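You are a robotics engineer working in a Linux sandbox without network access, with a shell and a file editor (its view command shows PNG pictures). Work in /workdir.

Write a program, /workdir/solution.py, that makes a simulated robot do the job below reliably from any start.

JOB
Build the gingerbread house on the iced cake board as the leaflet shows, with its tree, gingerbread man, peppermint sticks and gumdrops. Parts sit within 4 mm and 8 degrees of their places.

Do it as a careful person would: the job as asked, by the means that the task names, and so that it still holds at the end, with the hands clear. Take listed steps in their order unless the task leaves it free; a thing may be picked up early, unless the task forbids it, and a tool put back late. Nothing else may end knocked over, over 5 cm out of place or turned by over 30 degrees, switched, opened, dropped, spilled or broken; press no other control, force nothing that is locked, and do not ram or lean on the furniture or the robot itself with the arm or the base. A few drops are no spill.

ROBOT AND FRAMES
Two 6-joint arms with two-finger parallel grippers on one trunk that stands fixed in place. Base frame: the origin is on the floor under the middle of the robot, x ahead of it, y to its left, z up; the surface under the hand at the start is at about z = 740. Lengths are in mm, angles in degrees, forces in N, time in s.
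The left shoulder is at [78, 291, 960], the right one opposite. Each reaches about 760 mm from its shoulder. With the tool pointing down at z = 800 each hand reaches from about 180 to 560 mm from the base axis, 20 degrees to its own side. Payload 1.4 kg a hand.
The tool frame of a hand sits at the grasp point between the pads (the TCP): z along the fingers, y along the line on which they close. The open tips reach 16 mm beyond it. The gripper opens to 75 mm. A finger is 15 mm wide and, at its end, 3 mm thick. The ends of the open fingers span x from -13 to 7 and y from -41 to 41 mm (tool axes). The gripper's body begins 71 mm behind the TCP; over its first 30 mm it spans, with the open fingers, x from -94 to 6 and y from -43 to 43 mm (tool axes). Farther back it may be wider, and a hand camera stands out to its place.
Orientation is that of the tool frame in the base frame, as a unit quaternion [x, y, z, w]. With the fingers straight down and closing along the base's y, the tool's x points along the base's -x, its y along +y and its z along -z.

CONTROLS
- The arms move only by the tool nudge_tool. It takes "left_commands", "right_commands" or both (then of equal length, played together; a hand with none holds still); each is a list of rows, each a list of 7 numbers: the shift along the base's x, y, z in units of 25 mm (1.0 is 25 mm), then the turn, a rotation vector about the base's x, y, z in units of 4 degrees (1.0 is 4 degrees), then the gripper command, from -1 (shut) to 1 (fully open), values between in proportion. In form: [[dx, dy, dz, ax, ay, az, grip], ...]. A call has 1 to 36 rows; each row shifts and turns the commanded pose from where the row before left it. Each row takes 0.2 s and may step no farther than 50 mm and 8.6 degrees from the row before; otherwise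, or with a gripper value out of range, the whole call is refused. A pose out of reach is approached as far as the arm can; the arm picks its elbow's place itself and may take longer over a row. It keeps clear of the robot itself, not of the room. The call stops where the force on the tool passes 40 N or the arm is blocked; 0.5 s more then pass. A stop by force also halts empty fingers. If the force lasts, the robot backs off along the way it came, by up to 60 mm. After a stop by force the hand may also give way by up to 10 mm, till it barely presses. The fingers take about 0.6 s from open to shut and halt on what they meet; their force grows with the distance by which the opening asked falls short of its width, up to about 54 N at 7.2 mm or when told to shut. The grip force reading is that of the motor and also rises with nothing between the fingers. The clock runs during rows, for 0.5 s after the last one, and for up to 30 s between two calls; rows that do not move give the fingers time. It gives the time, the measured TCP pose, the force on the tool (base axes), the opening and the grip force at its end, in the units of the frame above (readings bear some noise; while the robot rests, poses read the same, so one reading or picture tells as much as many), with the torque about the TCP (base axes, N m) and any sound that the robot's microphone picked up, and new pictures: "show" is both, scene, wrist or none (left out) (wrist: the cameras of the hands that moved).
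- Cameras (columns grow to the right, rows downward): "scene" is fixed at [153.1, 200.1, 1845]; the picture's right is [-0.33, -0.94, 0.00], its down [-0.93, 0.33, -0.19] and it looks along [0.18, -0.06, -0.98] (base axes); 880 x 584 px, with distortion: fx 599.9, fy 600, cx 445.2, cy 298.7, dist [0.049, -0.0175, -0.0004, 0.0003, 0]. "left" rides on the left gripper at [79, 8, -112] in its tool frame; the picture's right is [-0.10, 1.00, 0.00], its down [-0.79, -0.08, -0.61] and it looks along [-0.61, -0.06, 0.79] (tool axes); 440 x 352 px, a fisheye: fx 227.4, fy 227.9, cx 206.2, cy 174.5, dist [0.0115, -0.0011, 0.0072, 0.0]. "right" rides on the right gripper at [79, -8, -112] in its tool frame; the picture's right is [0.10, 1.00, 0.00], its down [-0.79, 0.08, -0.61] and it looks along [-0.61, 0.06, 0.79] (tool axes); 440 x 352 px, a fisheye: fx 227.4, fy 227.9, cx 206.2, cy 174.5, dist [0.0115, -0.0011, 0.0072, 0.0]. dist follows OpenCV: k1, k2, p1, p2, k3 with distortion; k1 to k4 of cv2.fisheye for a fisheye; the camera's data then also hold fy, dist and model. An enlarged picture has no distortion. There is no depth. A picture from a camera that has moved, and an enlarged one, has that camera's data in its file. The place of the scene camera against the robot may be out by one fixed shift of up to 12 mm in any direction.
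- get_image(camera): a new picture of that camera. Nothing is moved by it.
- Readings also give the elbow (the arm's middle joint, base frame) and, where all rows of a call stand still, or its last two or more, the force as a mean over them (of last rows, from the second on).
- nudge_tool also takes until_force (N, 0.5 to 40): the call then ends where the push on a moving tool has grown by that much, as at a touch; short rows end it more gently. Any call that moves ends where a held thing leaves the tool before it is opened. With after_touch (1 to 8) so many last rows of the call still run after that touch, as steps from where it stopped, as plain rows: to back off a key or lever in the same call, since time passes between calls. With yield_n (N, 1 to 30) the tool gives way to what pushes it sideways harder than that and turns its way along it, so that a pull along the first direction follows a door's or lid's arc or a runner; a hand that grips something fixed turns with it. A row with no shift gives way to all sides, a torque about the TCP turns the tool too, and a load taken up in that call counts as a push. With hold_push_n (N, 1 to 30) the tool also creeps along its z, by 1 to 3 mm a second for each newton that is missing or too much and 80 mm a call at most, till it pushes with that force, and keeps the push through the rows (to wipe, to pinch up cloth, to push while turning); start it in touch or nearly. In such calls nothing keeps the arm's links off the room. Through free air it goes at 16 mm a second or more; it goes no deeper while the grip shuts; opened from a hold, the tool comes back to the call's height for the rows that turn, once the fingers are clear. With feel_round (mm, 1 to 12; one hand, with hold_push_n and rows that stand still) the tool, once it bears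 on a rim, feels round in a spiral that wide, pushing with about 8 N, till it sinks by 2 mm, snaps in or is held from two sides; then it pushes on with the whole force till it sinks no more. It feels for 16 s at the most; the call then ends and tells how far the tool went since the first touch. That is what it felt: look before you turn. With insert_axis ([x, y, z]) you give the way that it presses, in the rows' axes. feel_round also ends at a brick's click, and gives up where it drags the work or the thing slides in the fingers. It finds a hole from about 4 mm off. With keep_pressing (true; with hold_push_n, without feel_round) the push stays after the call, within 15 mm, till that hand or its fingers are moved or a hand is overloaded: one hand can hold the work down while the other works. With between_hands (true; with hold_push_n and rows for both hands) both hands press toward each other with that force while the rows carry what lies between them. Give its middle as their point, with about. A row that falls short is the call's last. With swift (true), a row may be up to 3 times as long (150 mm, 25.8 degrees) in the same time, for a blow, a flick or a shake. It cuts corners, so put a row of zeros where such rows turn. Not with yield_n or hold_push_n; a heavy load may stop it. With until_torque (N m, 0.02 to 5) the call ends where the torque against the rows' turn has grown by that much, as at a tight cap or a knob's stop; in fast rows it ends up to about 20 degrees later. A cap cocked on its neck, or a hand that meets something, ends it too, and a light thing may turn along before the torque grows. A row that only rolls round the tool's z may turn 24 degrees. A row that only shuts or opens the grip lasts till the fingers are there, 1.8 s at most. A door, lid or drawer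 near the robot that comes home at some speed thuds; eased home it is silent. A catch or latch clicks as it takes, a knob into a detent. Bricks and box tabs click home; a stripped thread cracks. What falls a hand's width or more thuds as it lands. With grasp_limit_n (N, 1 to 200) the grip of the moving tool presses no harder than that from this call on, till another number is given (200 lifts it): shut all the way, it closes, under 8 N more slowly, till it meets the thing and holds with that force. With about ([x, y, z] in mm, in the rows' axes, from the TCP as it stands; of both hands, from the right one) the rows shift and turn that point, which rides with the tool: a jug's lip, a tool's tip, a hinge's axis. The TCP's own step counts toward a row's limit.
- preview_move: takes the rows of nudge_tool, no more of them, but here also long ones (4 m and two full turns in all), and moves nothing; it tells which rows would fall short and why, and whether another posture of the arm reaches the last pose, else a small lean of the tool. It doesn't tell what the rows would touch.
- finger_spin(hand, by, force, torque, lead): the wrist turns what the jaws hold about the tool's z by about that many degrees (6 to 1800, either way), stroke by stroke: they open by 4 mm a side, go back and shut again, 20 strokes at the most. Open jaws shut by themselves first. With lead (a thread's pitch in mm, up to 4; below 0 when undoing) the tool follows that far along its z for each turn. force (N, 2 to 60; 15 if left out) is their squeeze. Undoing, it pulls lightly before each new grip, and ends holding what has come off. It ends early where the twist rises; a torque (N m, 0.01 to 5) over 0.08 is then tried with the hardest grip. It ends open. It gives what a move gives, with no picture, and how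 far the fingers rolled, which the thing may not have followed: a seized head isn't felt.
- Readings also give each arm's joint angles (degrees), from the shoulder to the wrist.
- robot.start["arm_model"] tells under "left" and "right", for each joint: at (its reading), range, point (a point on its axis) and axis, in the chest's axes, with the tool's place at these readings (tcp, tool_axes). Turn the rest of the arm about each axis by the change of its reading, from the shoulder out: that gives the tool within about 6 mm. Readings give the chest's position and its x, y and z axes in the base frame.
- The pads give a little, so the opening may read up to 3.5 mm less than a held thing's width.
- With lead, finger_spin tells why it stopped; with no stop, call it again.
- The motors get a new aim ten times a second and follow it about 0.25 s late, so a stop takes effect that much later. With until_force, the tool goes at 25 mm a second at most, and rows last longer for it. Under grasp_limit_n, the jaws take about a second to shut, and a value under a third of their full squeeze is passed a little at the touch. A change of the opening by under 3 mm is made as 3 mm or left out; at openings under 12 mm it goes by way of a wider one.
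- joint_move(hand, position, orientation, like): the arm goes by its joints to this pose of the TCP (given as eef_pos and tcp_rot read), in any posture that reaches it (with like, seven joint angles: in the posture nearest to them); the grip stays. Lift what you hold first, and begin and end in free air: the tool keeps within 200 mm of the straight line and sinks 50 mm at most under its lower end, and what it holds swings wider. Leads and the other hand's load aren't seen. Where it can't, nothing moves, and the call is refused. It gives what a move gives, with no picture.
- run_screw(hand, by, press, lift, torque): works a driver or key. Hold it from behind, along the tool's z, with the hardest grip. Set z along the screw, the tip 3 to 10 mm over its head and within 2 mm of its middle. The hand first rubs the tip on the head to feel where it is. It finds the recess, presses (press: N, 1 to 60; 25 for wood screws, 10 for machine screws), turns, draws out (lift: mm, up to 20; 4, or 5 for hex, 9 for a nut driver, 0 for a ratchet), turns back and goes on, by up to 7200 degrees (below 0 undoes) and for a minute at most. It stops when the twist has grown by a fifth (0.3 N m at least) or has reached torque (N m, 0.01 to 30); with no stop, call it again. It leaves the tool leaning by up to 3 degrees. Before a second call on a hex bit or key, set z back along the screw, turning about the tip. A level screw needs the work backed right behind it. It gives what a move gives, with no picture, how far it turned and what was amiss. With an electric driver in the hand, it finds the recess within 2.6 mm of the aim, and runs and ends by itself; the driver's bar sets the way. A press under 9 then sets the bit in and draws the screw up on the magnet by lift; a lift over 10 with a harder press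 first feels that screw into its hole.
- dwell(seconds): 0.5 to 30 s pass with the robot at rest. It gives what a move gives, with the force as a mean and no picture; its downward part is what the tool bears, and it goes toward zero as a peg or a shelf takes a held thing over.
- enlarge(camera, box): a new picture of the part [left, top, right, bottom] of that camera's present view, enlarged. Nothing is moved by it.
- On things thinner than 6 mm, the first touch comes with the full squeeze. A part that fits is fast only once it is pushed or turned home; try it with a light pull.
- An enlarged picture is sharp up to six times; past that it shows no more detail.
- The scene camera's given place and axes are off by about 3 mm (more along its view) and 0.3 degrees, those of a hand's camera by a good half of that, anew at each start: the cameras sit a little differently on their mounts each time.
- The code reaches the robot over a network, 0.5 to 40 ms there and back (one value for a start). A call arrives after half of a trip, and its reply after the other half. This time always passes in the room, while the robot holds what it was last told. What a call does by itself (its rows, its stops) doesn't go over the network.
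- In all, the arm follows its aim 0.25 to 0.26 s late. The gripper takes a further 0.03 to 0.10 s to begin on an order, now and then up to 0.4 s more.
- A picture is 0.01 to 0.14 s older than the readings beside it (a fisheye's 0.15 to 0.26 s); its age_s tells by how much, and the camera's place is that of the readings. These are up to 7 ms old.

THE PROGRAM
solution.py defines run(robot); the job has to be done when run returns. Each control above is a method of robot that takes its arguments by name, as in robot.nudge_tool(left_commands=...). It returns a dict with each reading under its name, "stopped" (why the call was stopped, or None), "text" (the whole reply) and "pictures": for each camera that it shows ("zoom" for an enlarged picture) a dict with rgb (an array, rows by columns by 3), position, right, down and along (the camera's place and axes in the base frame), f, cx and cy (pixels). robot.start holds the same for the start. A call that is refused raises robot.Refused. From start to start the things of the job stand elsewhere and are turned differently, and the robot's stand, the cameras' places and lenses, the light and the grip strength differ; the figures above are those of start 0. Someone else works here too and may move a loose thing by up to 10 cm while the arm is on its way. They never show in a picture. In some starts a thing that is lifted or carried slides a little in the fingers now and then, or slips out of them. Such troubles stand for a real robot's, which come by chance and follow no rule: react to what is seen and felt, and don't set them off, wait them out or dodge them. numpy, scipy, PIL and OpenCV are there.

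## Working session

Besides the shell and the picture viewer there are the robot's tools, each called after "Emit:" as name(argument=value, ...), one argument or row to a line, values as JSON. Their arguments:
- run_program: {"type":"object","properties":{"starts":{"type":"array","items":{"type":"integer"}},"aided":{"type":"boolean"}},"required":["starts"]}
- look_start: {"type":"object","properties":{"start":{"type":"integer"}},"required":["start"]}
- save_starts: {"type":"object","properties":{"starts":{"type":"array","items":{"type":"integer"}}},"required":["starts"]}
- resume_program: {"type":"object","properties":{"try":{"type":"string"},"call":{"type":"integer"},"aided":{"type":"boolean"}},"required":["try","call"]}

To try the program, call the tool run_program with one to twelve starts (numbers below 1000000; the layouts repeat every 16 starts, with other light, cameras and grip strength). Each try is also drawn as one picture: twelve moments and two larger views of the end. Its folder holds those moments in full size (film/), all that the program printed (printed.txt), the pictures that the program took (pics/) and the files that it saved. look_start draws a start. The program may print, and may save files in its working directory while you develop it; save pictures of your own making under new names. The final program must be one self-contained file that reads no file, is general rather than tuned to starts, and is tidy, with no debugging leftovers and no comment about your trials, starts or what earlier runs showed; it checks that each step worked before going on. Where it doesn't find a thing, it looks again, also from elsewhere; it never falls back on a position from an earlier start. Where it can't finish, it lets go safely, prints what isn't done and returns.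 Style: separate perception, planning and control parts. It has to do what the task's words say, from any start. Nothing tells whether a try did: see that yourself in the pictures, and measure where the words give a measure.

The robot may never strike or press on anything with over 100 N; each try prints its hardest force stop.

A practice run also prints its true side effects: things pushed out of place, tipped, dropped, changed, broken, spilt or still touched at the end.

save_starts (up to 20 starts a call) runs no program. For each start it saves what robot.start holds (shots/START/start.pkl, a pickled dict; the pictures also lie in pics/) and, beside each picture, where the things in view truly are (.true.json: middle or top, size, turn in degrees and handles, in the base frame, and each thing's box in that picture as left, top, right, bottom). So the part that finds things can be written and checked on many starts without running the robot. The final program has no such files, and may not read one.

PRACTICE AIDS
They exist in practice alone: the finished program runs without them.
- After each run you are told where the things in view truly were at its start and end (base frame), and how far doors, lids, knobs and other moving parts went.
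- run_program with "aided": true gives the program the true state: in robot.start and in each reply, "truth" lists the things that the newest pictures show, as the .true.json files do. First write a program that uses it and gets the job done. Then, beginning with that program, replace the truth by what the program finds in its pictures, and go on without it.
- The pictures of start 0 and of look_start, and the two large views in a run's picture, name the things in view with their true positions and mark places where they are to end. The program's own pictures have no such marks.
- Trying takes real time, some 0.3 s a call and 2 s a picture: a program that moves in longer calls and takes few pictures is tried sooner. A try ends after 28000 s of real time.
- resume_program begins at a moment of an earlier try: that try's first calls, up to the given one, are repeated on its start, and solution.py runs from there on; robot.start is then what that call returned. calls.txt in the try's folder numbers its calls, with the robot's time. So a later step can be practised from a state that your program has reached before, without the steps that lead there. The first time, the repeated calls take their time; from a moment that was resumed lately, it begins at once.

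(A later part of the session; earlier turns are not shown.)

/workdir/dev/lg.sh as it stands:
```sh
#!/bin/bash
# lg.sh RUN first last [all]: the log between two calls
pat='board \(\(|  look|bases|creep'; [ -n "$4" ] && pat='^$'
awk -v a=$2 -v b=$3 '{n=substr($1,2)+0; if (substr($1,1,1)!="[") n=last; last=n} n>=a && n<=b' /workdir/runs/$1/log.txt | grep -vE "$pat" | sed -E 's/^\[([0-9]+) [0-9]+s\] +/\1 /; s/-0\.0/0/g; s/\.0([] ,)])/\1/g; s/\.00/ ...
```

```bash
cd /workdir/dev; W=190 ./lg.sh 048_start64 76 112 | grep -v shifted | head -30; echo ...; W=200 ./lg.sh 048_start64 470 660 | grep -vE "moved|scattered" | head -70
```

```text
76 board right (264,0.99) (5.56,0.69)
78 board right (434,0.99) (5.09,0.40)
78 hand-eye [0.1 2.9 -3.5] miss 1.13 [1.6 0.7 -1.1 -2.2 2.3 -0.9]
78 mount (42,0.36) 4.15 0.12
78 seek wide rack ((0.95,438,254,-94,2),(0.29,437,256,86,2)) 2
78 seek narrow rack ((0.96,458,433,-96,2),(0.23,459,434,84,2)) 2
78 seek roof ((0.97,366,-426,21,2)) 1
78 seek roof ((0.96,407,-204,2,2)) 1
78 seek chimney ((0.91,495,-451,-35,2),(0.74,495,-449,154,2),(0.69,494,-451,143,2),(0.61,493,-452,-47,2),(0.49,491,-452,63,2),(0.45,492,-449,48,2)) 15
78 seek stick holder ((0.94,489,-218,90,2)) 1
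78 seek red gumdrop ((1,299,-185,0,2)) 1
78 seek green gumdrop ((1,480,-301,0,2)) 1
78 seek yellow gumdrop ((1,545,-289,0,2)) 1
78 rehearsed 15.97
85 hover 10 [1.1 0.1 1.4] [0.2 0.2 -0.2]
90 down [0.1 0.4 0.8] 41 0
91 gripped 20.80 4.20
92 INTERRUPTED left stopped in row 16 (left hand): the held thing left the tool; the commanded pose is now the measured one ()
92 TROUBLE Stopped stopped in row 16 (left hand): the held thing left the tool; the commanded pose is now the measured one
95 rehearsed 15.80
97 scattered 3 0.27 0.99
101 hover 10 [-0.8 0.5 -0.9] [-0.3 -0.1 0.2]
106 down [-0.3 -0.2 0.5] 40.80 0
107 gripped 21 6.50
...
470 gripped 19.80 4.50
475 lifted 19.80 4.10
476 in hand (260,0.91) [0.1 0.1 0.6 0.3 0.5 0.3]
481 pinch [65.8 74.6 81.2 77.5 66.5] 97.11
484 hover 24.20 [20.9 29.7] off [0.7 0.6] place [-1.1 -3.2 25.3 5.2 -0.1 0] TRUE ([0.4 -4.8 24.6],0,38) astray ([-1.3 -1.3],[-0.4 -0.4])
504 pressed [-1.8 -0.2] off [1 0.8] place [-1.3 0.3 -1 1 -0.7 0.3] TRUE ([0.9 0.3 -1.6],0,38) astray ([-1.3 -0.9],[-0.7 -0.6])
518 SET roof [0.1 0.6 -0.2 0.5 -0.1 0.3] (233,0.99) TRUE ([1.6 0.4 -1],0,38)
519 STATE 519 cpu 200.15
519 PLAN roof right 2.70 0 20 [0.2 0.7 -0.7 -1.3 -4.8 20.9] 
525 hover 10 [0.5 0.2 -0.2] [-0.2 0 0.4]
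530 down [0.2 0.8 -0.5] 39.50 0
531 gripped 19.80 6
537 lifted 19.50 4.90
538 in hand (177,0.87) [0 0.2 0.4 -0.3 -0.1 0.3]
542 pinch [69.4 74.9 77.3 77 72.7] 97.16
545 hover 24.20 [27.4 18.7] off [1.2 0.6] place [1.8 2 23.1 -5.2 0.3 0] TRUE ([1.1 3.4 21.4],0,38) astray ([0.9 0.4],[1.4 1.3])
561 pressed [1.3 1.5] off [0.4 0.6] place [0.7 1 1.4 0.1 0.4 0.4] TRUE ([0 1.7 0.2],1,38) astray ([1.3 0.9],[1.4 1.2])
576 SET roof [2.3 1.3 0.8 -0.2 0.9 -0.1] (289,0.92) TRUE ([1.2 1.7 -1.4],0,38)
577 STATE 577 cpu 212.53
577 PLAN lower tree half left 0.20 0 20 [-0.1 0 -1 11.6 0 70] 
584 hover 10 [-0.3 0.4 0.6] [0.1 -0.1 0]
589 down [-0.3 -0.1 0.2] 25.50 0
590 gripped 3.80 16.30
595 lifted 3.80 16.20
596 in hand (35,0.42) [-0.6 -0.4 0.1 0.4 -0.2 -0.8]
597 INTERRUPTED left None (left hand out of reach, approached as far as the arm can: row 20 (row 20: the arm would meet the other arm; short by 7 mm and 1 degrees))
598 INTERRUPTED left None (left hand out of reach, approached as far as the arm can: row 1 (row 1: the arm would meet the other arm; short by 8 mm and 2 degrees))
598 TROUBLE Trouble there is no way for the left arm
605 hover 20 [18.8 18.9 19.4 19.4] off [0.1 0.4] place [0 0.1 19.1 0.3 -0.5 -0.6] TRUE None astray ()
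631 PLAN lower tree half left 0.30 0 20 [-0.2 0 -1 12.2 0 69.9] 
637 hover 10 [-0.3 0.2 0.7] [0.4 0.4 0.1]
642 down [-0.1 0.2 0.3] 25.80 0
643 gripped 3.50 16.90
649 lifted 3.50 17.90
650 in hand (30,0.35) [-0.6 -0.5 -0.1 0.4 -0.1 -1]
652 RESYNC left [0.2 0 0 1.8 -3.4 -1.1]
655 TROUBLE Lost lost sight of the board
656 RESYNC left [2.3 2.4 -3.7 1 3.7 2.6]
```

View /workdir/runs/048_start64/film.png

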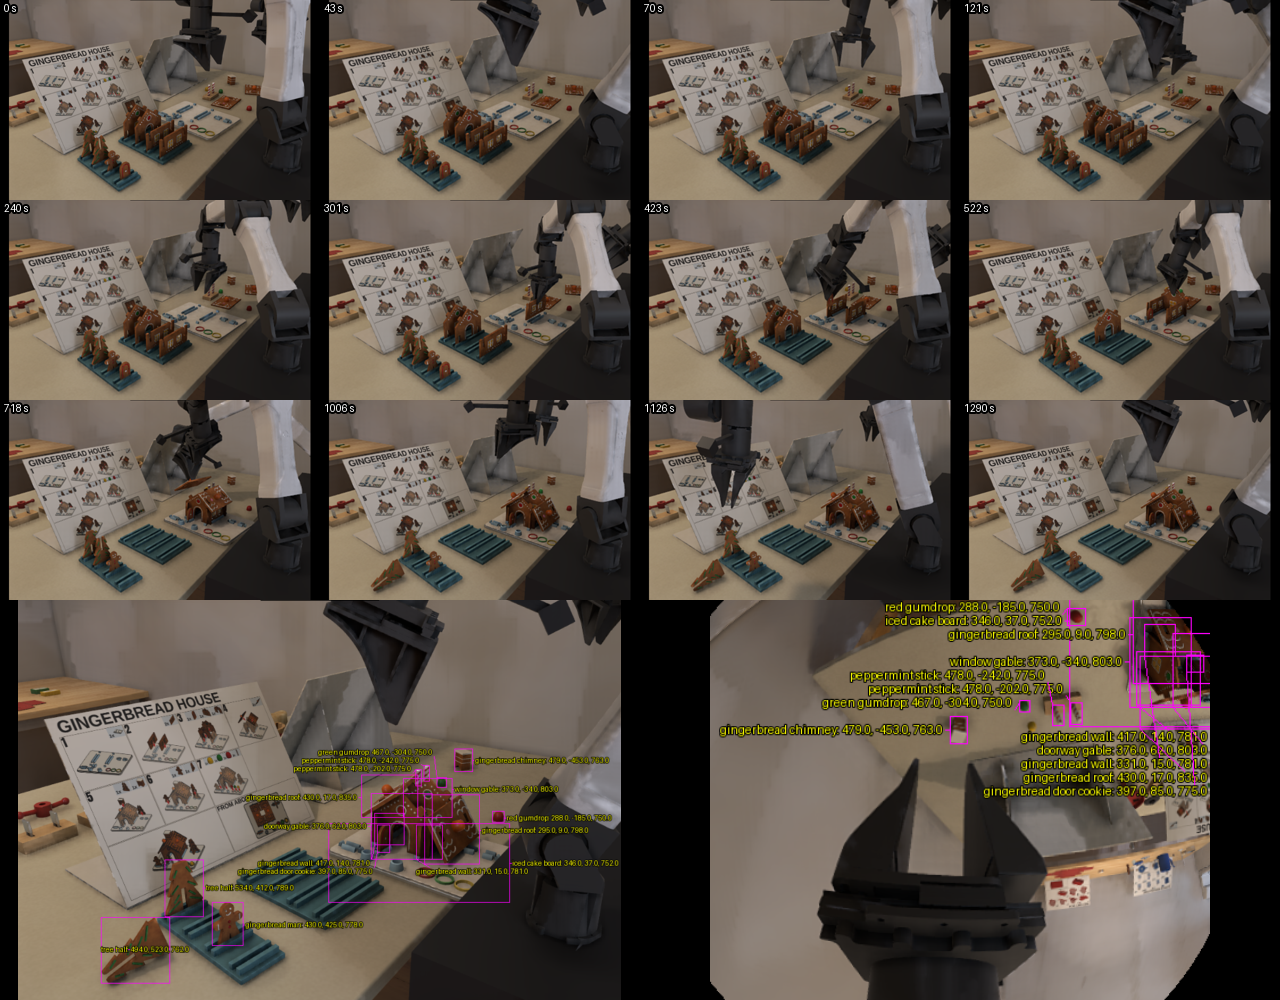

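```bash
cd /workdir; ls; ls runs 2>/dev/null | tail -15; cat dev/lg.sh; cat dev/ev.py; wc dev/src/*
```

```text
dev
pics
runs
shots
solution.py
start0
047_start49
047_start51
047_start52
047_start53
047_start58
048_start64
048_start65
048_start68
048_start69
048_start70
048_start72
048_start75
048_start76
048_start78
048_start79
#!/bin/bash
# lg.sh RUN first last [all]: the log between two calls
pat='board \(\(|  look|bases|creep'; [ -n "$4" ] && pat='^$'
awk -v a=$2 -v b=$3 '{n=substr($1,2)+0; if (substr($1,1,1)!="[") n=last; last=n} n>=a && n<=b' /workdir/runs/$1/log.txt | grep -vE "$pat" | sed -E 's/^\[([0-9]+) [0-9]+s\] +/\1 /; s/-0\.0/0/g; s/\.0([] ,)])/\1/g; s/\.00//g' | cut -c1-${W:-170}
import sys
sys.path.insert(0,'/workdir/dev')
from replay import calls
import numpy as np
def ev(run,a,b,key=None):
    d,C=calls(run)
    for n,name,args,r in C:
        if a<=n<=b and name in('nudge_tool','dwell'):
            h='left' if 'left_commands' in args else 'right'
            t=r.get('truth') or []; t=t['things'] if isinstance(t,dict) else t
            print(n,h,len(args.get(h+'_commands',[])),'t',r['clock'],np.round(r[h+'_eef_pos']),'gap',r[h+'_finger_gap'],'F',r[h+'_finger_force'],r['stopped'] and r['stopped'][:60],[l for l in r['text'].split('\n') if 'sound' in l or 'heard' in l or 'thud' in l])
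        elif a<=n<=b and key:
            t=r.get('truth') or []; t=t['things'] if isinstance(t,dict) else t
            print(n,[(x['centre'],x['yaw'],x['tilt']) for x in t if key in x['name']])
if __name__=='__main__':
    ev(sys.argv[1],int(sys.argv[2]),int(sys.argv[3]),sys.argv[4] if len(sys.argv)>4 else None)
   188    879   7135 dev/src/a_geometry.py
   172   1359   9593 dev/src/b_kit.py
    32    255   1739 dev/src/c_hand.py
   279   1766  14702 dev/src/d_vision.py
   141    945   8053 dev/src/e_search.py
    86    585   4379 dev/src/f_kinematics.py
   247   1459  12969 dev/src/g_arm.py
   210   1447  12048 dev/src/h_scene.py
   186   1200  10386 dev/src/i_space.py
   244   1770  13214 dev/src/j_plan.py
   185   1056   9425 dev/src/k_moves.py
   530   3120  27141 dev/src/l_handle.py
   121    504   4865 dev/src/m_job.py
  2621  16345 135649 total
```

```bash
cd /workdir/dev; cat src/g_arm.py src/i_space.py
```

```text
from f_kinematics import *

# ======================================================================================
# Control: one arm with its hand and camera
# ======================================================================================

ROW_MM, ROW_DEGREES, MOST_ROWS = 25.0, 4.0, 36
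TRAVEL_PACE, CAREFUL_PACE, FINE_PACE = 34.0, 12.0, 4.0
# Friction and play leave a joint short of its aim by the same amount only if it always comes from the same side.
USUAL_SIDES = np.array([1, 1, 1, -1, 1, 1])
# An arm that swings farther inward meets the mast behind the shoulders.
LEAST_BEND, MOST_SWING = np.radians([9, 92])
RUN_UP = np.radians([0.9, 0.6, 1.2, 1.2, 1.8, 5.0])
FRICTION, SLACK = np.radians([0.1, 0.4, 0.2, 0.55, 0.25, 0.2]), np.radians(0.15)
MOST_SAG = np.radians([1.5, 2.5, 4.0, 3.5, 2.5, 3.0])
CREEP_STEP, CREEP_GAIN, ARRIVED, CLOSE_ENOUGH = 3.0, 0.5, 0.6, 0.25
# A joint that has to turn faster than this (per mm of the way) cannot be kept from turning back.
BRISK = np.radians(0.06)
# How far the tool may fall behind its aim before it counts as held up; the arm presses with about 0.8 N for each mm.
STALL, SOFT_STALL = 4.5, 2.5
# In a yielding move the arm keeps its elbow steady, and so follows a line more closely.
STEADILY = {"yield_n": 30}


class Trouble(Exception):
    """A step did not go as planned."""


class Stopped(Trouble):
    """The robot stopped a move: the hand has met something, or has lost what it held."""


class FellShort(Trouble):
    """The robot ended a move at a pose that it cannot or will not reach."""


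def pose_in(reading, hand):
    return pose(Rotation.from_quat(reading[hand + "_tcp_rot"]).as_matrix(), reading[hand + "_eef_pos"])


def camera_pose(picture):
    axes = np.array([picture["right"], picture["down"], picture["along"]]).T
    return pose(Rotation.from_matrix(axes).as_matrix(), picture["position"])


class Arm:
    """One arm. Its true posture is the one read + bias; the one read is the one aimed at + sag - friction."""

    def __init__(self, robot, hand):
        self.robot, self.hand, self.linkage = robot, hand, Linkage(robot.start, hand)
        picture = robot.start["pictures"][hand]
        self.aim = pose_in(robot.start, hand)
        self.tool = Body(hand + " hand", self.aim, PALM)
        self.camera = Body(hand + " camera", inverse(self.aim) @ camera_pose(picture), parent=self.tool)
        self.fingers = [Body("finger", np.eye(4), FINGERS[side], self.tool) for side in (1, -1)]
        self.links = [Body("link", np.eye(4), block((-36, -36, -30), (36, 36, length + 20), UNSURE))
                      for length in self.linkage.lengths[:2]]
        self.parts = [self.tool, *self.fingers, *self.links]
        self.lens = View(picture, self.camera)
        self.offsets, self.bias, self.sag, self.sides = np.zeros((4, 6))
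        self.opening, self.held = WIDEST, None
        self._note(robot.start)
        self.wanted = self.read

    def _note(self, reading):
        joints = np.radians(np.array(reading[self.hand + "_joint angles"])[Linkage.JOINTS])
        self.read = self.linkage.nearest(pose_in(reading, self.hand), joints)
        self.gap, self.squeeze = reading[self.hand + "_finger_gap"], reading[self.hand + "_finger_force"]
        for side, finger in zip((1, -1), self.fingers):
            finger.local = shift(y=side * self.gap / 2)
        self.set_bias(self.bias)

    def set_bias(self, bias):
        self.bias = bias
        joints, self.tool.local = self.linkage.frames(self.posture)
        for link, first, last in zip(self.links, joints, joints[1:]):
            along = unit(last - first)
            across = unit(np.cross(Z, along))
            link.local = pose(np.c_[across, np.cross(along, across), along], first)

    def adopt_tool_pose(self):
        """Takes the tool's pose, as pictures have corrected it, for the true one."""
        self.set_bias(self.linkage.nearest(self.tool.local, self.posture) - self.read)

    @property
    def posture(self):
        return self.read + self.bias

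    @property
    def aimed(self):
        return self.linkage.nearest(self.aim, self.read)

    @property
    def limits(self):
        limits = self.linkage.limits + self.offsets[:, None]
        limits[0, 1] = MOST_SWING
        limits[2, 0] = self.linkage.crook + LEAST_BEND + max(self.offsets[2], 0)
        return limits

    def _timed(self, postures, pace):
        """Tool poses, one for each row, along the postures: about pace mm apart, closer at both ends."""
        fine = np.vstack([np.linspace(a, b, 16, endpoint=False) for a, b in zip(postures, postures[1:])] + [postures[-1:]])
        T = self.linkage.tool(fine)
        turns = Rotation.from_matrix(T[1:, :3, :3] @ T[:-1, :3, :3].transpose(0, 2, 1)).magnitude()
        steps = np.maximum(np.linalg.norm(np.diff(T[:, :3, 3], axis=0), axis=1), 270 * turns)
        way = np.r_[0, np.cumsum(steps + 1e-9)]
        count = int(np.ceil(way[-1] / pace + min(way[-1] / pace, 2.0)))
        speed = np.minimum(np.minimum(np.arange(count) + 1, count - np.arange(count)), 3)
        marks = np.cumsum(speed) / speed.sum() * way[-1]
        return list(self.linkage.tool(np.stack([np.interp(marks, way, joint) for joint in fine.T], axis=1)))

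    def _send(self, poses, **options):
        for first in range(0, len(poses), MOST_ROWS):
            line = [self.aim, *poses[first:first + MOST_ROWS]]
            rows = [[*((b[:3, 3] - a[:3, 3]) / ROW_MM).tolist(),
                     *(np.degrees(rot_log(b @ inverse(a))) / ROW_DEGREES).tolist(), 2 * self.opening / WIDEST - 1]
                    for a, b in zip(line, line[1:])]
            try:
                reply = self.robot.nudge_tool(**{self.hand + "_commands": rows}, **options)
            except self.robot.Refused as refusal:
                log("REFUSED", refusal)
                self.wanted = self.read
                raise FellShort(str(refusal)) from refusal
            self._note(reply)
            self.aim = line[-1]
            if reply["stopped"] or "out of reach" in reply["text"]:
                log("INTERRUPTED", self.hand, reply["stopped"], [l for l in reply["text"].split("\n") if "reach" in l])
                self.aim, self.wanted = self.linkage.tool(self.read), self.read
                raise Stopped(reply["stopped"]) if reply["stopped"] else FellShort(f"the {self.hand} arm does not reach")

    def _aims(self, postures):
        """The aims for true postures: each joint is led by its friction, in the way that it turns next."""
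        aims = []
        for posture in np.array(postures) - self.bias:
            self.sides = np.clip(self.sides + (posture - self.wanted) / SLACK, -1, 1)
            aims += [q - self.sag + FRICTION * self.sides for q in (self.wanted, posture)]
            self.wanted = posture
        low, high = self.linkage.limits.T + np.radians([[0.4], [-0.4]])
        low[2] = self.linkage.crook + 0.75 * LEAST_BEND
        return np.clip(aims, low, high)

    def follow(self, *legs, **options):
        """Each leg is (true postures, pace); the arm pauses at the end of each."""
        poses, last = [], self.aimed
        for postures, pace in legs:
            aims = np.vstack([last, self._aims(postures)])
            poses += self._timed(aims, pace)
            poses, last = poses + poses[-1:], aims[-1]
        self._send(poses, **options)

    def line(self, last):
        """True postures along the straight line to a tool pose."""
        postures = [self.wanted + self.bias]
        first = self.linkage.tool(postures[0])
        for share in np.linspace(0, 1, int(gap_between(first, last)[0] / 10) + 2)[1:]:
            postures.append(self.linkage.nearest(blend(first, last, share), postures[-1]))
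        return postures[1:]

    def _onward(self, track, point, step, sides, gain):
        """Turns of the joints, none against its side, that move a point of the tool by a step and towards its track."""
        T, slopes = self.linkage.slopes(self.posture)
        miss = pose_twist(inverse(T @ shift(*point)) @ track @ shift(*point))
        miss[:3] *= max(1 - CLOSE_ENOUGH / (np.linalg.norm(miss[:3]) + 1e-9), 0)
        slopes[:3] += np.cross(slopes[3:].T, point).T
        weights = np.repeat((1, 45), 3)[:, None]
        forward = np.r_[step @ T[:3, :3], 0, 0, 0]
        plain = np.linalg.lstsq(weights * slopes, forward, rcond=None)[0]
        wish = weights[:, 0] * (forward + gain * miss * np.repeat((1, 0.5), 3))
        return sides * nnls(np.vstack([weights * slopes, 10 * np.eye(6)]) * sides, np.r_[wish, 10 * plain])[0]

    def creep(self, first, last, point=(0, 0, 0), stall=STALL):
        """Goes along the line between two true tool poses in short steps, keeping a point of the tool on its track.

        No joint turns back on the way, so that friction and play stay taken up. Tells whether the point arrived; it has
        not if it fell behind by stall.
        """
        start, way = apply(first, point), apply(last, point) - apply(first, point)
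        heading, length = unit(way), np.linalg.norm(way)

        def progress(read):
            return (apply(self.linkage.tool(read + self.bias), point) - start) @ heading

        if progress(self.wanted) < progress(self.read):
            self.wanted = self.read
        rates = self.posture - self.linkage.nearest(shift(*-heading) @ self.tool.world, self.posture)
        sides = np.where(np.where(np.abs(rates) > BRISK, rates, self.sides) < 0, -1, 1)
        while (done := progress(self.read)) < length - ARRIVED:
            behind, step = progress(self.wanted) - done, np.clip(length - done, 1.5, CREEP_STEP)
            if behind > stall:
                return False
            turns = self._onward(blend(first, last, done / length), point, step * heading, sides, CREEP_GAIN * (behind < 2))
            aims = np.array([self.aimed, self._aims([self.wanted + self.bias + turns])[-1]])
            self._send(self._timed(aims, 1.5 * CAREFUL_PACE), **STEADILY)
            miss = apply(self.tool.world, point) - start - progress(self.read) * heading  # DEV
            log("      creep", progress(self.read), progress(self.wanted) - progress(self.read), miss, np.degrees(turns))
            if progress(self.read) - done > 0.7 * step:
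                self._take_stock()
        return True

    def _take_stock(self):
        """Notes how far the joints hang off their aims, now that nothing holds the tool up."""
        self.sag, self.wanted = self.read - self.aimed + FRICTION * self.sides, self.read

    def run_up(self, posture, heading=-Z):
        """The posture from which to come to rest at this one, ready to move on along the heading."""
        T = self.linkage.tool(posture)
        rates = (self.linkage.nearest(shift(*(32 * heading)) @ T, posture) - posture) / 4
        sides = np.where(np.abs(rates) > np.radians(0.05), np.sign(rates), USUAL_SIDES)
        return posture - rates - RUN_UP * sides

    def settle(self, posture, heading=-Z, route=(), **options):
        """Comes to rest at a true posture in free air, by way of the route and a run-up."""
        legs = [([*route, self.run_up(posture, heading)], TRAVEL_PACE), ([posture], 2 * FINE_PACE)]
        self.follow(*legs, **options)
        self._take_stock()
        if np.any(np.abs(self.sag) > MOST_SAG):
            log("RESYNC", self.hand, np.degrees(self.sag))
            self.aim, self.sag = self.linkage.tool(self.read + FRICTION * self.sides), np.zeros(6)

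    def close_in(self, T, heading):
        """Comes to rest at a true tool pose nearby."""
        self.settle(self.linkage.nearest(T, self.posture), heading, **STEADILY)

    def relax(self):
        """Takes the aim back to where the tool is held up, so that it no longer presses."""
        self.wanted, self.sides = self.read, np.zeros(6)
        self._send(self._timed(np.array([self.aimed, self.read - self.sag]), CAREFUL_PACE), **STEADILY)

    def grip(self, opening, rows=3, **options):
        self.opening = float(opening)
        self._send([self.aim] * rows, **options)

    def picture(self, box=None):
        if box is None:
            return View(self.robot.get_image(camera=self.hand)["pictures"][self.hand], self.camera)
        return View(self.robot.enlarge(camera=self.hand, box=[int(v) for v in box])["pictures"]["zoom"], self.camera)

    def close_up(self, points, margin=14, least=84):
        """An enlarged picture of the part of the view that holds these points of the world."""
        pixels = self.lens.pixels(apply(inverse(self.camera.world), points))
        pixels = pixels[np.isfinite(pixels[:, 0])]
        if not len(pixels):
            return self.picture()
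        low, high = (np.clip(p, (50, 0), (370, 205)) for p in (pixels.min(axis=0) - margin, pixels.max(axis=0) + margin))
        half = np.clip((high - low) / 2, least / 2, 115)
        middle = np.clip((low + high) / 2, half, self.lens.size - half)
        return self.picture([*(middle - half), *(middle + half)])
from h_scene import *

# ======================================================================================
# Planning: free space, routes and viewpoints
# ======================================================================================

BACKDROP_TOP = 1030.0
LIMIT_MARGIN = np.radians([3, 3, 6, 2, 4, 7])
FAR, ARMS_APART, WRIST_BULGE = 60.0, 46.0, 28.0
TUCKED = np.radians([0, -25, 100, 83, 90, 0])


def carried(T, points):
    """Points of the tool's frame under each of many tool poses."""
    return points @ T[:, :3, :3].transpose(0, 2, 1) + T[:, None, :3, 3]


def arm_balls(arm, postures, gap):
    """Centres (for each posture) and radii of the balls that fill a hand and then the arm's links."""
    joints, T = arm.linkage.frames(postures)
    hand = hand_balls(gap)
    links = [np.linspace(joints[:, i], joints[:, i + 1], count, axis=1) for i, count in enumerate((8, 8, 3))]
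    return np.concatenate([carried(T, hand[:, :3]), *links], axis=1), np.r_[hand[:, 3], np.full(19, 42.0)]


def bulk(arm, postures, gap):
    """Centres and radii of the few large balls by which the arms keep clear of each other."""
    centres, radii = arm_balls(arm, postures, gap)
    tips = carried(arm.linkage.tool(postures), np.array([(0, 0, 0), (-25, 0, -35)]))
    return np.concatenate([centres[:, radii > 15], tips], axis=1), np.r_[radii[radii > 15], gap / 2 + 12, gap / 2 + 18]


def off_mount(points):
    """How far points, given in its frame, are from the plate that carries the arms."""
    return np.linalg.norm(np.maximum(np.maximum(MOUNT_LOW - points, points - MOUNT_HIGH), 0), axis=-1)


def within_limits(arm, postures, share=1.0):
    low, high = arm.limits.T
    with np.errstate(invalid="ignore"):
        return np.all((postures > low + share * LIMIT_MARGIN) & (postures < high - share * LIMIT_MARGIN), axis=-1)


class Space:
    """The room that one arm has among the things, the table, the backdrop and the robot itself."""

    def __init__(self, scene, arm, without=(), other_postures=None):
        self.scene, self.arm = scene, arm
        things = [b for b in scene.unseen or scene.things if b not in without and arm.tool not in b.chain()]
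        self.tree = cKDTree(np.vstack([np.zeros(3), *(apply(b.world, surface(b.mesh, 4.0)[0]) for b in things)]))
        other = scene.other(arm)
        self.others = np.array([(*other.linkage.base, 60)])
        for posture in [other.posture] if other_postures is None else other_postures:
            centres, radii = bulk(other, posture[None], other.gap)
            self.others = np.vstack([self.others, np.c_[centres[0], radii]])

    def things_at(self, centres):
        return np.minimum(self.tree.query(centres, distance_upper_bound=FAR + 42)[0], centres[..., 2] - TABLE_Z)

    def room_at(self, centres):
        x, y, z = np.moveaxis(centres, -1, 0)
        backdrop = np.maximum(self.scene.backdrop(y, z) - x, z - BACKDROP_TOP)
        return np.minimum(backdrop, off_mount(apply(inverse(self.scene.mount.world), centres)))

    def allowed(self, postures, gap):
        """How far each posture is from where the robot, going by its own readings, stops short of its plate."""
        centres, radii = arm_balls(self.arm, postures - self.arm.bias, gap)
        return np.min(off_mount(centres) - radii - WRIST_BULGE * (np.arange(len(radii)) >= len(radii) - 3), axis=1)

    def robot_at(self, centres):
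        return np.min(np.linalg.norm(centres[..., None, :] - self.others[:, :3], axis=-1) - self.others[:, 3], axis=-1)

    def apart(self, postures, gap):
        """How much farther from the other arm each posture is than the robot insists on."""
        centres, radii = bulk(self.arm, postures, gap)
        return np.min(self.robot_at(centres) - radii, axis=1) - ARMS_APART

    def clearance(self, postures, gap, load=None):
        """The least distance to anything, for each posture; load is points in the tool's frame."""
        postures = np.reshape(postures, (-1, 6))
        if not np.all(np.isfinite(postures)):
            return np.full(len(postures), -FAR)
        centres, radii = arm_balls(self.arm, postures, gap)
        hand, upper_arm = slice(0, -19), slice(-19, -11)
        large = radii > 7
        trunk = np.concatenate([centres[:, upper_arm], np.tile(self.arm.linkage.base - 55 * Z, (len(centres), 1, 1))], 1)
        own = np.linalg.norm(centres[:, hand][:, large[hand], None] - trunk[:, None], axis=-1).min(axis=-1) - 42
        found = [self.things_at(centres) - radii, self.room_at(centres) - radii,
                 np.c_[self.apart(postures, gap), 2 * self.allowed(postures, gap)], own - radii[hand][large[hand]]]
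        if load is not None:
            points = carried(self.arm.linkage.tool(postures), load)
            found += [self.things_at(points), self.room_at(points), self.robot_at(points[:, ::8]) - 12]
        self.found = found  # DEV
        return np.minimum(np.concatenate(found, axis=1).min(axis=1), FAR)

    def is_open(self, first, last, gap, load, margin):
        """Whether the joints can go straight from one posture to another; the ends may be tighter than the way."""
        count = int(np.max(np.abs(last - first) * (550, 550, 450, 300, 200, 130)) / 10) + 2
        postures = np.linspace(first, last, count)
        tips = self.arm.linkage.tool(postures)[:, :3, 3]
        found = self.clearance(postures, gap, load)
        ends = [found[i] - 2 + 0.25 * np.linalg.norm(tips - tips[i], axis=1) for i in (0, -1)]
        return bool(np.all(found >= np.minimum(margin, np.minimum(*ends))))

    def route(self, first, last, gap, load=None, margin=22.0):
        """Postures to pass between two postures, or None; it rises over things, or draws the arm in."""
        def escapes(posture):
            T = self.arm.linkage.tool(posture)
            raised = [self.arm.linkage.posture(shift(z=h) @ T) for h in (35, 80, 130)]
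            raised += [self.arm.linkage.posture(T @ shift(z=-70))]
            raised += [posture - np.radians([0, a, b, 0, 0, 0]) for a, b in ((8, 0), (16, 0), (20, -8), (28, 0))]
            tucked = np.r_[posture[0], TUCKED[1:4], posture[4:]]
            ways = [[]] + [[q] for q in raised if within_limits(self.arm, q)]
            return ways + [way + [tucked] for way in ways]

        @lru_cache(maxsize=None)
        def open_leg(a, b):
            return self.is_open(np.array(a), np.array(b), gap, load, margin)

        ways = [[first, *a, *b[::-1], last] for a in escapes(first) for b in escapes(last)]
        for way in sorted(ways, key=lambda w: np.sum(np.abs(np.diff(w, axis=0))[:, :4].max(axis=1) + 0.1)):
            stops = way[1:-1]
            if np.all(self.clearance(stops, gap, load) >= margin) if stops else True:
                if all(open_leg(tuple(a), tuple(b)) for a, b in zip(way, way[1:])):
                    return stops
        return None


def viewpoints(arm, target, distances, elevations, rolls=(0,), row=80):
    """Postures, with their camera poses, that show the target in the clear upper half of the picture."""
    heading = np.degrees(np.arctan2(*(target - arm.linkage.base)[1::-1]))
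    aside = turn(X, np.degrees((row - arm.lens.centre[1]) / arm.lens.f[1]))
    cameras = np.array([shift(*target) @ turn(Z, heading + azimuth + 90) @ turn(X, 90 + elevation) @ turn(Z, roll)
                        @ shift(z=-distance) @ aside for azimuth, elevation, distance, roll
                        in product(range(-120, 121, 20), elevations, distances, rolls)])
    postures = arm.linkage.posture(cameras @ inverse(arm.camera.local))
    good = within_limits(arm, postures)
    return postures[good], cameras[good]


def away_from(arm, postures, eyes):
    """Those of the postures in which the camera is well away from each of these places."""
    return [q for q in postures if all(np.linalg.norm((arm.linkage.tool(q) @ arm.camera.local)[:3, 3] - eye) > 100 for eye in eyes)]


def load_of(arm):
    """Points of the part that an arm holds, in the tool's frame."""
    return apply(arm.held.local, surface(arm.held.mesh, 8.0)[0]) if arm.held else None


def spread_out(postures, count):
    """So many postures that differ most from each other, in an order that makes a short tour."""
    scaled = postures * (1, 1, 1, 1, 1, 0.6)
    chosen = [int(np.argmin(np.linalg.norm(scaled - scaled.mean(axis=0), axis=1)))]
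    while len(chosen) < min(count, len(postures)):
        chosen.append(int(np.linalg.norm(scaled[:, None] - scaled[chosen], axis=2).min(axis=1).argmax()))
    tour = [chosen.pop(0)]
    while chosen:
        tour.append(chosen.pop(int(np.abs(scaled[chosen] - scaled[tour[-1]]).max(axis=1).argmin())))
    return postures[tour]


def watching_postures(scene, arm, points, normals, lowest=0.0, other_postures=None, count=14):
    """Postures from which an arm's camera shows much of a surface, the best first; long normals count for more."""
    middle = points.mean(axis=0)
    nearest = max(210, 2.2 * np.linalg.norm(points - middle, axis=1).max())
    postures, cameras = viewpoints(arm, middle, nearest + np.array([0, 60, 120, 190]), (20, 30, 40, 50, 62, 75), (-35, 0, 35))
    postures, cameras = np.vstack([postures, arm.posture]), np.concatenate([cameras, arm.camera.world[None]])
    eyes = cameras[:, :3, 3]
    facing = np.maximum(unit(eyes - middle) @ normals.T, 0)
    pixels = arm.lens.pixels(np.einsum("nji,nj->ni", cameras[:, :3, :3], middle - eyes))
    framed = np.all(np.abs(pixels - (arm.lens.centre[0], 80)) < (120, 45), axis=1)
    framed &= arm.linkage.tool(postures)[:, 2, 3] > lowest
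    ease = framed * (1 - 0.08 * np.abs(postures - arm.posture).max(axis=1)) / np.sqrt(np.linalg.norm(eyes - middle, axis=1))
    ease[-1] *= 1.25
    space, found, tried = Space(scene, arm, other_postures=other_postures), [], []
    bodies = [b for b in scene.near(middle) if b not in arm.parts]
    for i in np.argsort(-ease * facing.mean(axis=1)):
        if len(found) == count or ease[i] <= 0:
            break
        if all(np.linalg.norm(eyes[i] - eyes[k]) > 60 for k in tried) and space.clearance(postures[i], arm.gap)[0] > 25:
            shown = Sight(Body("camera", cameras[i]), bodies).shows(points)
            tried.append(i)
            if np.sum(facing[i] * shown) > 0.15 * np.sum(facing[i]):
                found.append((ease[i] * np.mean(facing[i] * shown), i))
    return [postures[i] for _, i in sorted(found, reverse=True)]
```

```bash
cd /workdir/dev; cat src/k_moves.py src/m_job.py
```

```text
from j_plan import *

# ======================================================================================
# Control: travelling, looking and surveying the table
# ======================================================================================

SURVEY = np.radians([(-22, -21, 108, 83, 90, 0), (-14, -4, 80, 83, 90, 0), (-5, -25, 100, 83, 90, 0),
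                     (16, -4, 80, 83, 90, 0), (22, -21, 108, 83, 90, 0), (45, -25, 100, 83, 90, 0)])
SURVEY_BOXES = (45, 0, 225, 180), (195, 0, 375, 180)
PARKED = TUCKED + np.radians([-25, 0, 0, 0, 0, 0])
ROUTE_MARGINS = 22, 12, 6, 0
SEARCH_HEIGHT, SEARCH_REACH = 880.0, 130.0
FINGERS_BOX = (96, 0, 316, 180)
HAND_SPREAD = np.repeat((2.5, 0.6), 3)
LOOSE = ("wide rack", "narrow rack", "roof", "roof", "chimney", "stick holder", "red gumdrop", "green gumdrop",
         "yellow gumdrop")


def go_by_route(scene, arm, posture, heading, margins):
    """Brings an arm to rest at a posture, with the first of the margins that leaves a way; tells whether it got there."""
    space, gap = Space(scene, arm), max(arm.gap, arm.opening)
    if space.apart(posture[None], gap)[0] < 12:
        return False
    routes = (space.route(arm.posture, arm.run_up(posture, heading), gap, load_of(arm), margin) for margin in margins)
    stops = next((stops for stops in routes if stops is not None), None)
    if stops is None:
        return False
    arm.set_bias(arm.offsets)
    try:
        arm.settle(posture, heading, stops)
    except FellShort:
        return False
    return True


def travel(scene, arm, posture, heading=-Z):
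    """Brings an arm to rest at a posture, round everything; the other arm makes way if it has to."""
    other = scene.other(arm)
    if go_by_route(scene, arm, posture, heading, ROUTE_MARGINS[:2]):
        return
    if not other.held and np.abs(other.posture - PARKED).max() > 0.2:
        go_by_route(scene, other, PARKED, -Z, ROUTE_MARGINS)
    if not go_by_route(scene, arm, posture, heading, ROUTE_MARGINS):
        raise Trouble(f"there is no way for the {arm.hand} arm")


def travel_to_any(scene, arm, postures):
    """Goes to the first of the postures to which there is an easy way; tells whether there was one."""
    return any(np.abs(posture - arm.posture).max() < 1e-6 or go_by_route(scene, arm, posture, -Z, ROUTE_MARGINS[:1])
               for posture in postures)


def sweep(scene, arm):
    """Enlarged pictures of an arm's side of the table, and whole ones of its middle, each with the posture read."""
    tiles, wide = [], []
    for posture in SURVEY:
        travel(scene, arm, posture)
        tiles += [(arm.read, arm.picture(box)) for box in SURVEY_BOXES]
        if posture[0] > np.radians(10):
            wide.append((arm.read, arm.picture()))
    return tiles, wide


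def snapshots_of(scene, arm, shots):
    """The pictures of a sweep, placed by the joint offsets as they are known now."""
    now, snapshots = arm.tool.local, []
    for read, view in shots:
        arm.tool.local = arm.linkage.tool(read + arm.offsets)
        snapshots.append(Snapshot(view, scene.tints.get(arm, 0), [scene.mount, arm.tool, *arm.fingers]))
    arm.tool.local = now
    return snapshots


def sight_board(scene, arm, view):
    """Corrects the tool's pose by a picture of the board, without trusting it much; tells whether that worked."""
    board, tool = scene.board, arm.tool.local
    fit = Fit([view], [board], arm.parts, {arm.tool: (15, 15, 15, 4, 4, 4)}, (24, 18, 12, 9, 7, 5, 3))
    if fit.support([board])[1] < 0.72:
        known, arm.tool.local = board.local, tool
        scene.seek(board, [scene.snapshot(arm, view)], known[:2, 3] + [(-80, -80), (80, 80)], (15, 4))
        arm.tool.local = known @ inverse(board.local) @ scene.seen_from @ inverse(arm.camera.local)
        board.local = known
        fit = Fit([view], [board], arm.parts, {arm.tool: (15, 15, 15, 4, 4, 4)}, (9, 5, 3))
    log("board", arm.hand, fit.support([board]), gap_between(tool, arm.tool.local))
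    return fit.support([board])[1] > 0.72 and fit.support([board])[0] > 100


def calibrate(scene):
    """Each hand looks at the board from many postures; the same pictures tell where its camera sits."""
    calibration, placed = Calibration(scene.arms, scene.board), []
    for arm in scene.arms:
        travel(scene, scene.other(arm), PARKED)
        postures, _ = viewpoints(arm, scene.board.position, (240, 300, 360, 410), range(45, 90, 10), range(-40, 41, 20))
        views = []
        for posture in spread_out(postures[Space(scene, arm).clearance(postures, arm.gap) > 35], 8):
            if travel_to_any(scene, arm, [posture]):
                view = arm.picture(FINGERS_BOX)
                if sight_board(scene, arm, view):
                    views.append(view)
                    placed.append(view.fixed(scene.board))
                    calibration.add(arm)
                    calibration.solve()
        if len(views) < 4:
            raise Trouble(f"the {arm.hand} camera does not see the board")
        before = arm.camera.local  # DEV
        Fit(views, arm.fingers, arm.parts, {arm.camera: (1.5, 1.5, 1.5, 0.05, 0.05, 0.05)}, (10, 5, 3))
        log("hand-eye", pose_twist(inverse(before) @ arm.camera.local)[:3], "miss", calibration.solve(), np.degrees(arm.offsets))
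    calibration.solve()
    scene.place_mount(placed)


def inspect(scene, part):
    """Finds how a fallen part lies, from close by and from several sides; tells whether it shows."""
    points, normals, _ = surface(part.mesh, 8.0)
    points, normals, snapshots = apply(part.world, points), normals @ part.world[:3, :3].T, []
    for arm in scene.arms:
        postures = np.array(watching_postures(scene, arm, points, normals))
        for posture in spread_out(postures, 2) if len(postures) else ():
            if travel_to_any(scene, arm, [posture]):
                view = arm.close_up(np.vstack([points + (30, 30, 0), points - (30, 30, 0)]))
                snapshots.append(scene.snapshot(arm, view, scene.landmarks(part)))
    if not snapshots:
        return False
    share = scene.seek(part, snapshots, points.mean(axis=0)[:2] + [(-30,), (30,)], (3, 0.7), 4)
    if share < SURE_SHARE:
        share = scene.find_lean(part, snapshots, share)
    if part.name in ROUND:
        part.local = part.local @ turn(Z, np.degrees(np.arctan2(*-part.local[2, 1::-1])))
    if part.name == "stick":
        centre_stick(part, snapshots)
        if part.upright[:2] @ part.position[:2] > 0:
            part.local = part.local @ part.middle @ turn(X, 180) @ inverse(part.middle)
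    log("inspected", part.name, share, (part.world @ part.middle)[:3, 3], part.upright)
    return share > 0.8 * LEAST_SHARE


def search(scene, thing):
    """Looks for a thing on the table: round where it was thought to be, from several sides, and then everywhere."""
    last, known = thing.local, scene.landmarks(thing)
    spots = [np.array(spot) for spot in product((230, 420, 600), range(-440, 561, 200))]
    spots = [last[:2, 3]] * 3 + sorted(filter(scene.on_table, spots), key=lambda spot: np.linalg.norm(spot - last[:2, 3]))
    snapshots = []
    for spot in spots:
        area = np.clip(spot + [(-SEARCH_REACH,), (SEARCH_REACH,)], *WORK_AREA)
        cells = np.array([(x, y, TABLE_Z + 10) for x in np.linspace(*area[:, 0], 9) for y in np.linspace(*area[:, 1], 9)])
        unseen = 0.3 ** sum((s.sample(cells[None])[1][0] for s in snapshots), np.zeros(len(cells)))
        thing.local = shift(z=-200) @ last
        for arm in sorted(scene.arms, key=lambda a: (bool(a.held), np.linalg.norm(a.linkage.base[:2] - spot))):
            postures = watching_postures(scene, arm, cells, np.outer(unseen, Z), SEARCH_HEIGHT)
            if travel_to_any(scene, arm, away_from(arm, postures, [s.view.camera.position for s in snapshots[-2:]])):
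                snapshots.append(scene.snapshot(arm, arm.close_up(cells), known))
                share = scene.seek(thing, snapshots, area, (4, 1))
                if share > 0.6 * LEAST_SHARE and inspect(scene, thing) if thing in scene.fallen else share > LEAST_SHARE:
                    return
                break
    thing.local = shift(z=-200) @ last
    raise Trouble(f"the {thing.name} is not to be found")


def survey(scene):
    """Finds the board, calibrates the arms on it, and finds all other things."""
    tiles, sightings = {}, []
    for arm in scene.arms:
        travel(scene, scene.other(arm), PARKED)
        tiles[arm], wide = sweep(scene, arm)
        scene.tints[arm] = table_tint(snapshots_of(scene, arm, tiles[arm]))
        for snapshot in snapshots_of(scene, arm, wide):
            share = scene.seek(scene.board, [snapshot], np.array([(230, -200), (680, 260)]), (15, 4), 3)
            sightings.append((share, scene.board.local))
    scene.board.local = max(sightings, key=lambda sighting: sighting[0])[1]
    calibrate(scene)
    snapshots = [s for arm in scene.arms for s in snapshots_of(scene, arm, tiles[arm])]
    scene.table = table_outline(snapshots)
    found, doubtful = scene.board, []
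    for name in LOOSE:
        for snapshot in snapshots:
            snapshot.cover(scene.family(found))
        found = scene.add(name)
        if scene.seek(found, snapshots) < LEAST_SHARE:
            found.local = shift(z=-200) @ found.local
            doubtful.append(found)
    for thing in doubtful:
        search(scene, thing)
    scene.note_far_edge()
    scene.unseen = []
from l_handle import *

# ======================================================================================
# The job: step by step, with other tries where a step fails
# ======================================================================================


def back_off(arm):
    """Lifts a hand straight up, as far as it readily goes."""
    postures = np.array(arm.line(shift(z=60) @ arm.tool.world))
    reached = np.cumprod(within_limits(arm, postures, 0.2)) > 0
    if reached.any():
        arm.follow((postures[reached], CAREFUL_PACE))


def free_hand(scene, transfer):
    """After a failed try: a held part is put back or down, and the hand is opened and lifted. Tells whether it lost one."""
    arm = transfer.arm
    for way in ways_back(scene, transfer) if holds(arm, transfer) else ():
        with suppress(Trouble):
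            set_down(scene, way)
            return False
        if not holds(arm, transfer):
            break
    slipped = bool(arm.held)
    if slipped:
        let_go(scene, arm, scene.ground)
    opening = max(transfer.grasp.width + transfer.margin, arm.gap)
    for move in (arm.relax, lambda: arm.grip(opening), lambda: back_off(arm)):
        with suppress(Trouble):
            move()
    return slipped


def find_fallen(scene, part, seats=()):
    """A part that slips out just over a seat drops into it; else it is sought on the table and the board."""
    scene.fallen.add(part)
    for seat in filter(None, seats):
        site = seat.step.site or scene.board
        if site is not scene.ground and gap_between(part.world, site.world @ seat.place)[0] < seat.step.entry + 5:
            part.parent, part.local = site, seat.place
            return
    part.parent, part.local = None, shift(*part.position[:2], TABLE_Z - 200)
    if part.name in COOKIES:
        raise Trouble(f"the {part.name} has fallen flat")
    search(scene, part)


def attempt(scene, transfer, action):
    """Tells whether the action worked; if not, it leaves things ready for another try."""
    try:
        action()
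        return True
    except Trouble as trouble:
        log("TROUBLE", type(trouble).__name__, trouble)
        at_fault = not isinstance(trouble, (Lost, Moved))
        if free_hand(scene, transfer):
            at_fault = False
            find_fallen(scene, transfer.part, (transfer.back, transfer))
        elif isinstance(trouble, Fallen):
            find_fallen(scene, transfer.part)
        elif isinstance(trouble, Lost):
            before = trouble.thing.local
            search(scene, trouble.thing)
            at_fault = gap_between(before, trouble.thing.local)[0] < 20
        if at_fault:
            scene.failed.add((transfer.part, transfer.arm, transfer.grasp))
        scene.note_far_edge()
        return False


def bring_board_near(scene, groups):
    for _ in range(3):
        if scene.places: return  # DEV
        transfer = plan_board_shift(scene, groups)
        if not transfer or attempt(scene, transfer, lambda: draw_board(scene, transfer)):
            return


def build(scene, steps):
    """Does one of the steps, and gives it."""
    for least in (0.5, 0.5, 0.5, 0.45, 0.4, 0.35, 0.3):
        plan = plan_group(scene, steps)
        if not plan:
            raise Trouble(f"the {steps[0].name} is out of reach")
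        transfer = plan[0]
        log("PLAN", transfer.part.name, transfer.arm.hand, round(transfer.cost, 1), transfer.lean, transfer.margin, transfer.grasp.local[:3, 2:].T, "RELAY" * (transfer.last is not transfer))
        if attempt(scene, transfer, lambda: (pick(scene, transfer, least), set_down(scene, transfer))) and transfer.step in steps:
            return transfer.step
    raise Trouble(f"the {steps[0].name} does not stay in its place")


def build_all(scene, groups):
    """Takes the steps that are done out of their groups; a step is left out if one that it builds on is."""
    missing = set()
    for steps in groups:
        try:
            while steps and missing.isdisjoint(steps[0].bases):
                steps.remove(build(scene, steps))
        except Trouble as trouble:
            log("GIVEN UP", trouble)
            print("Giving up a step:", trouble)
        missing.update(step.name for step in steps)


def run(robot):
    scene, groups = Scene([Arm(robot, hand) for hand in ("left", "right")]), leaflet()
    try:
        survey(scene)
        groups = leaflet()  # DEV
        bring_board_near(scene, groups)
        build_all(scene, groups)
    except Trouble as trouble:
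        log("STOPPED", trouble)
        print("Stopping:", trouble)
    for arm in scene.arms:
        with suppress(Trouble):
            travel(scene, arm, PARKED)
    undone = [step.name for steps in groups for step in steps]
    log("DONE", undone, true_all(scene))
    print("Not done: " + ", ".join(undone) if undone else "The house is built.")
```

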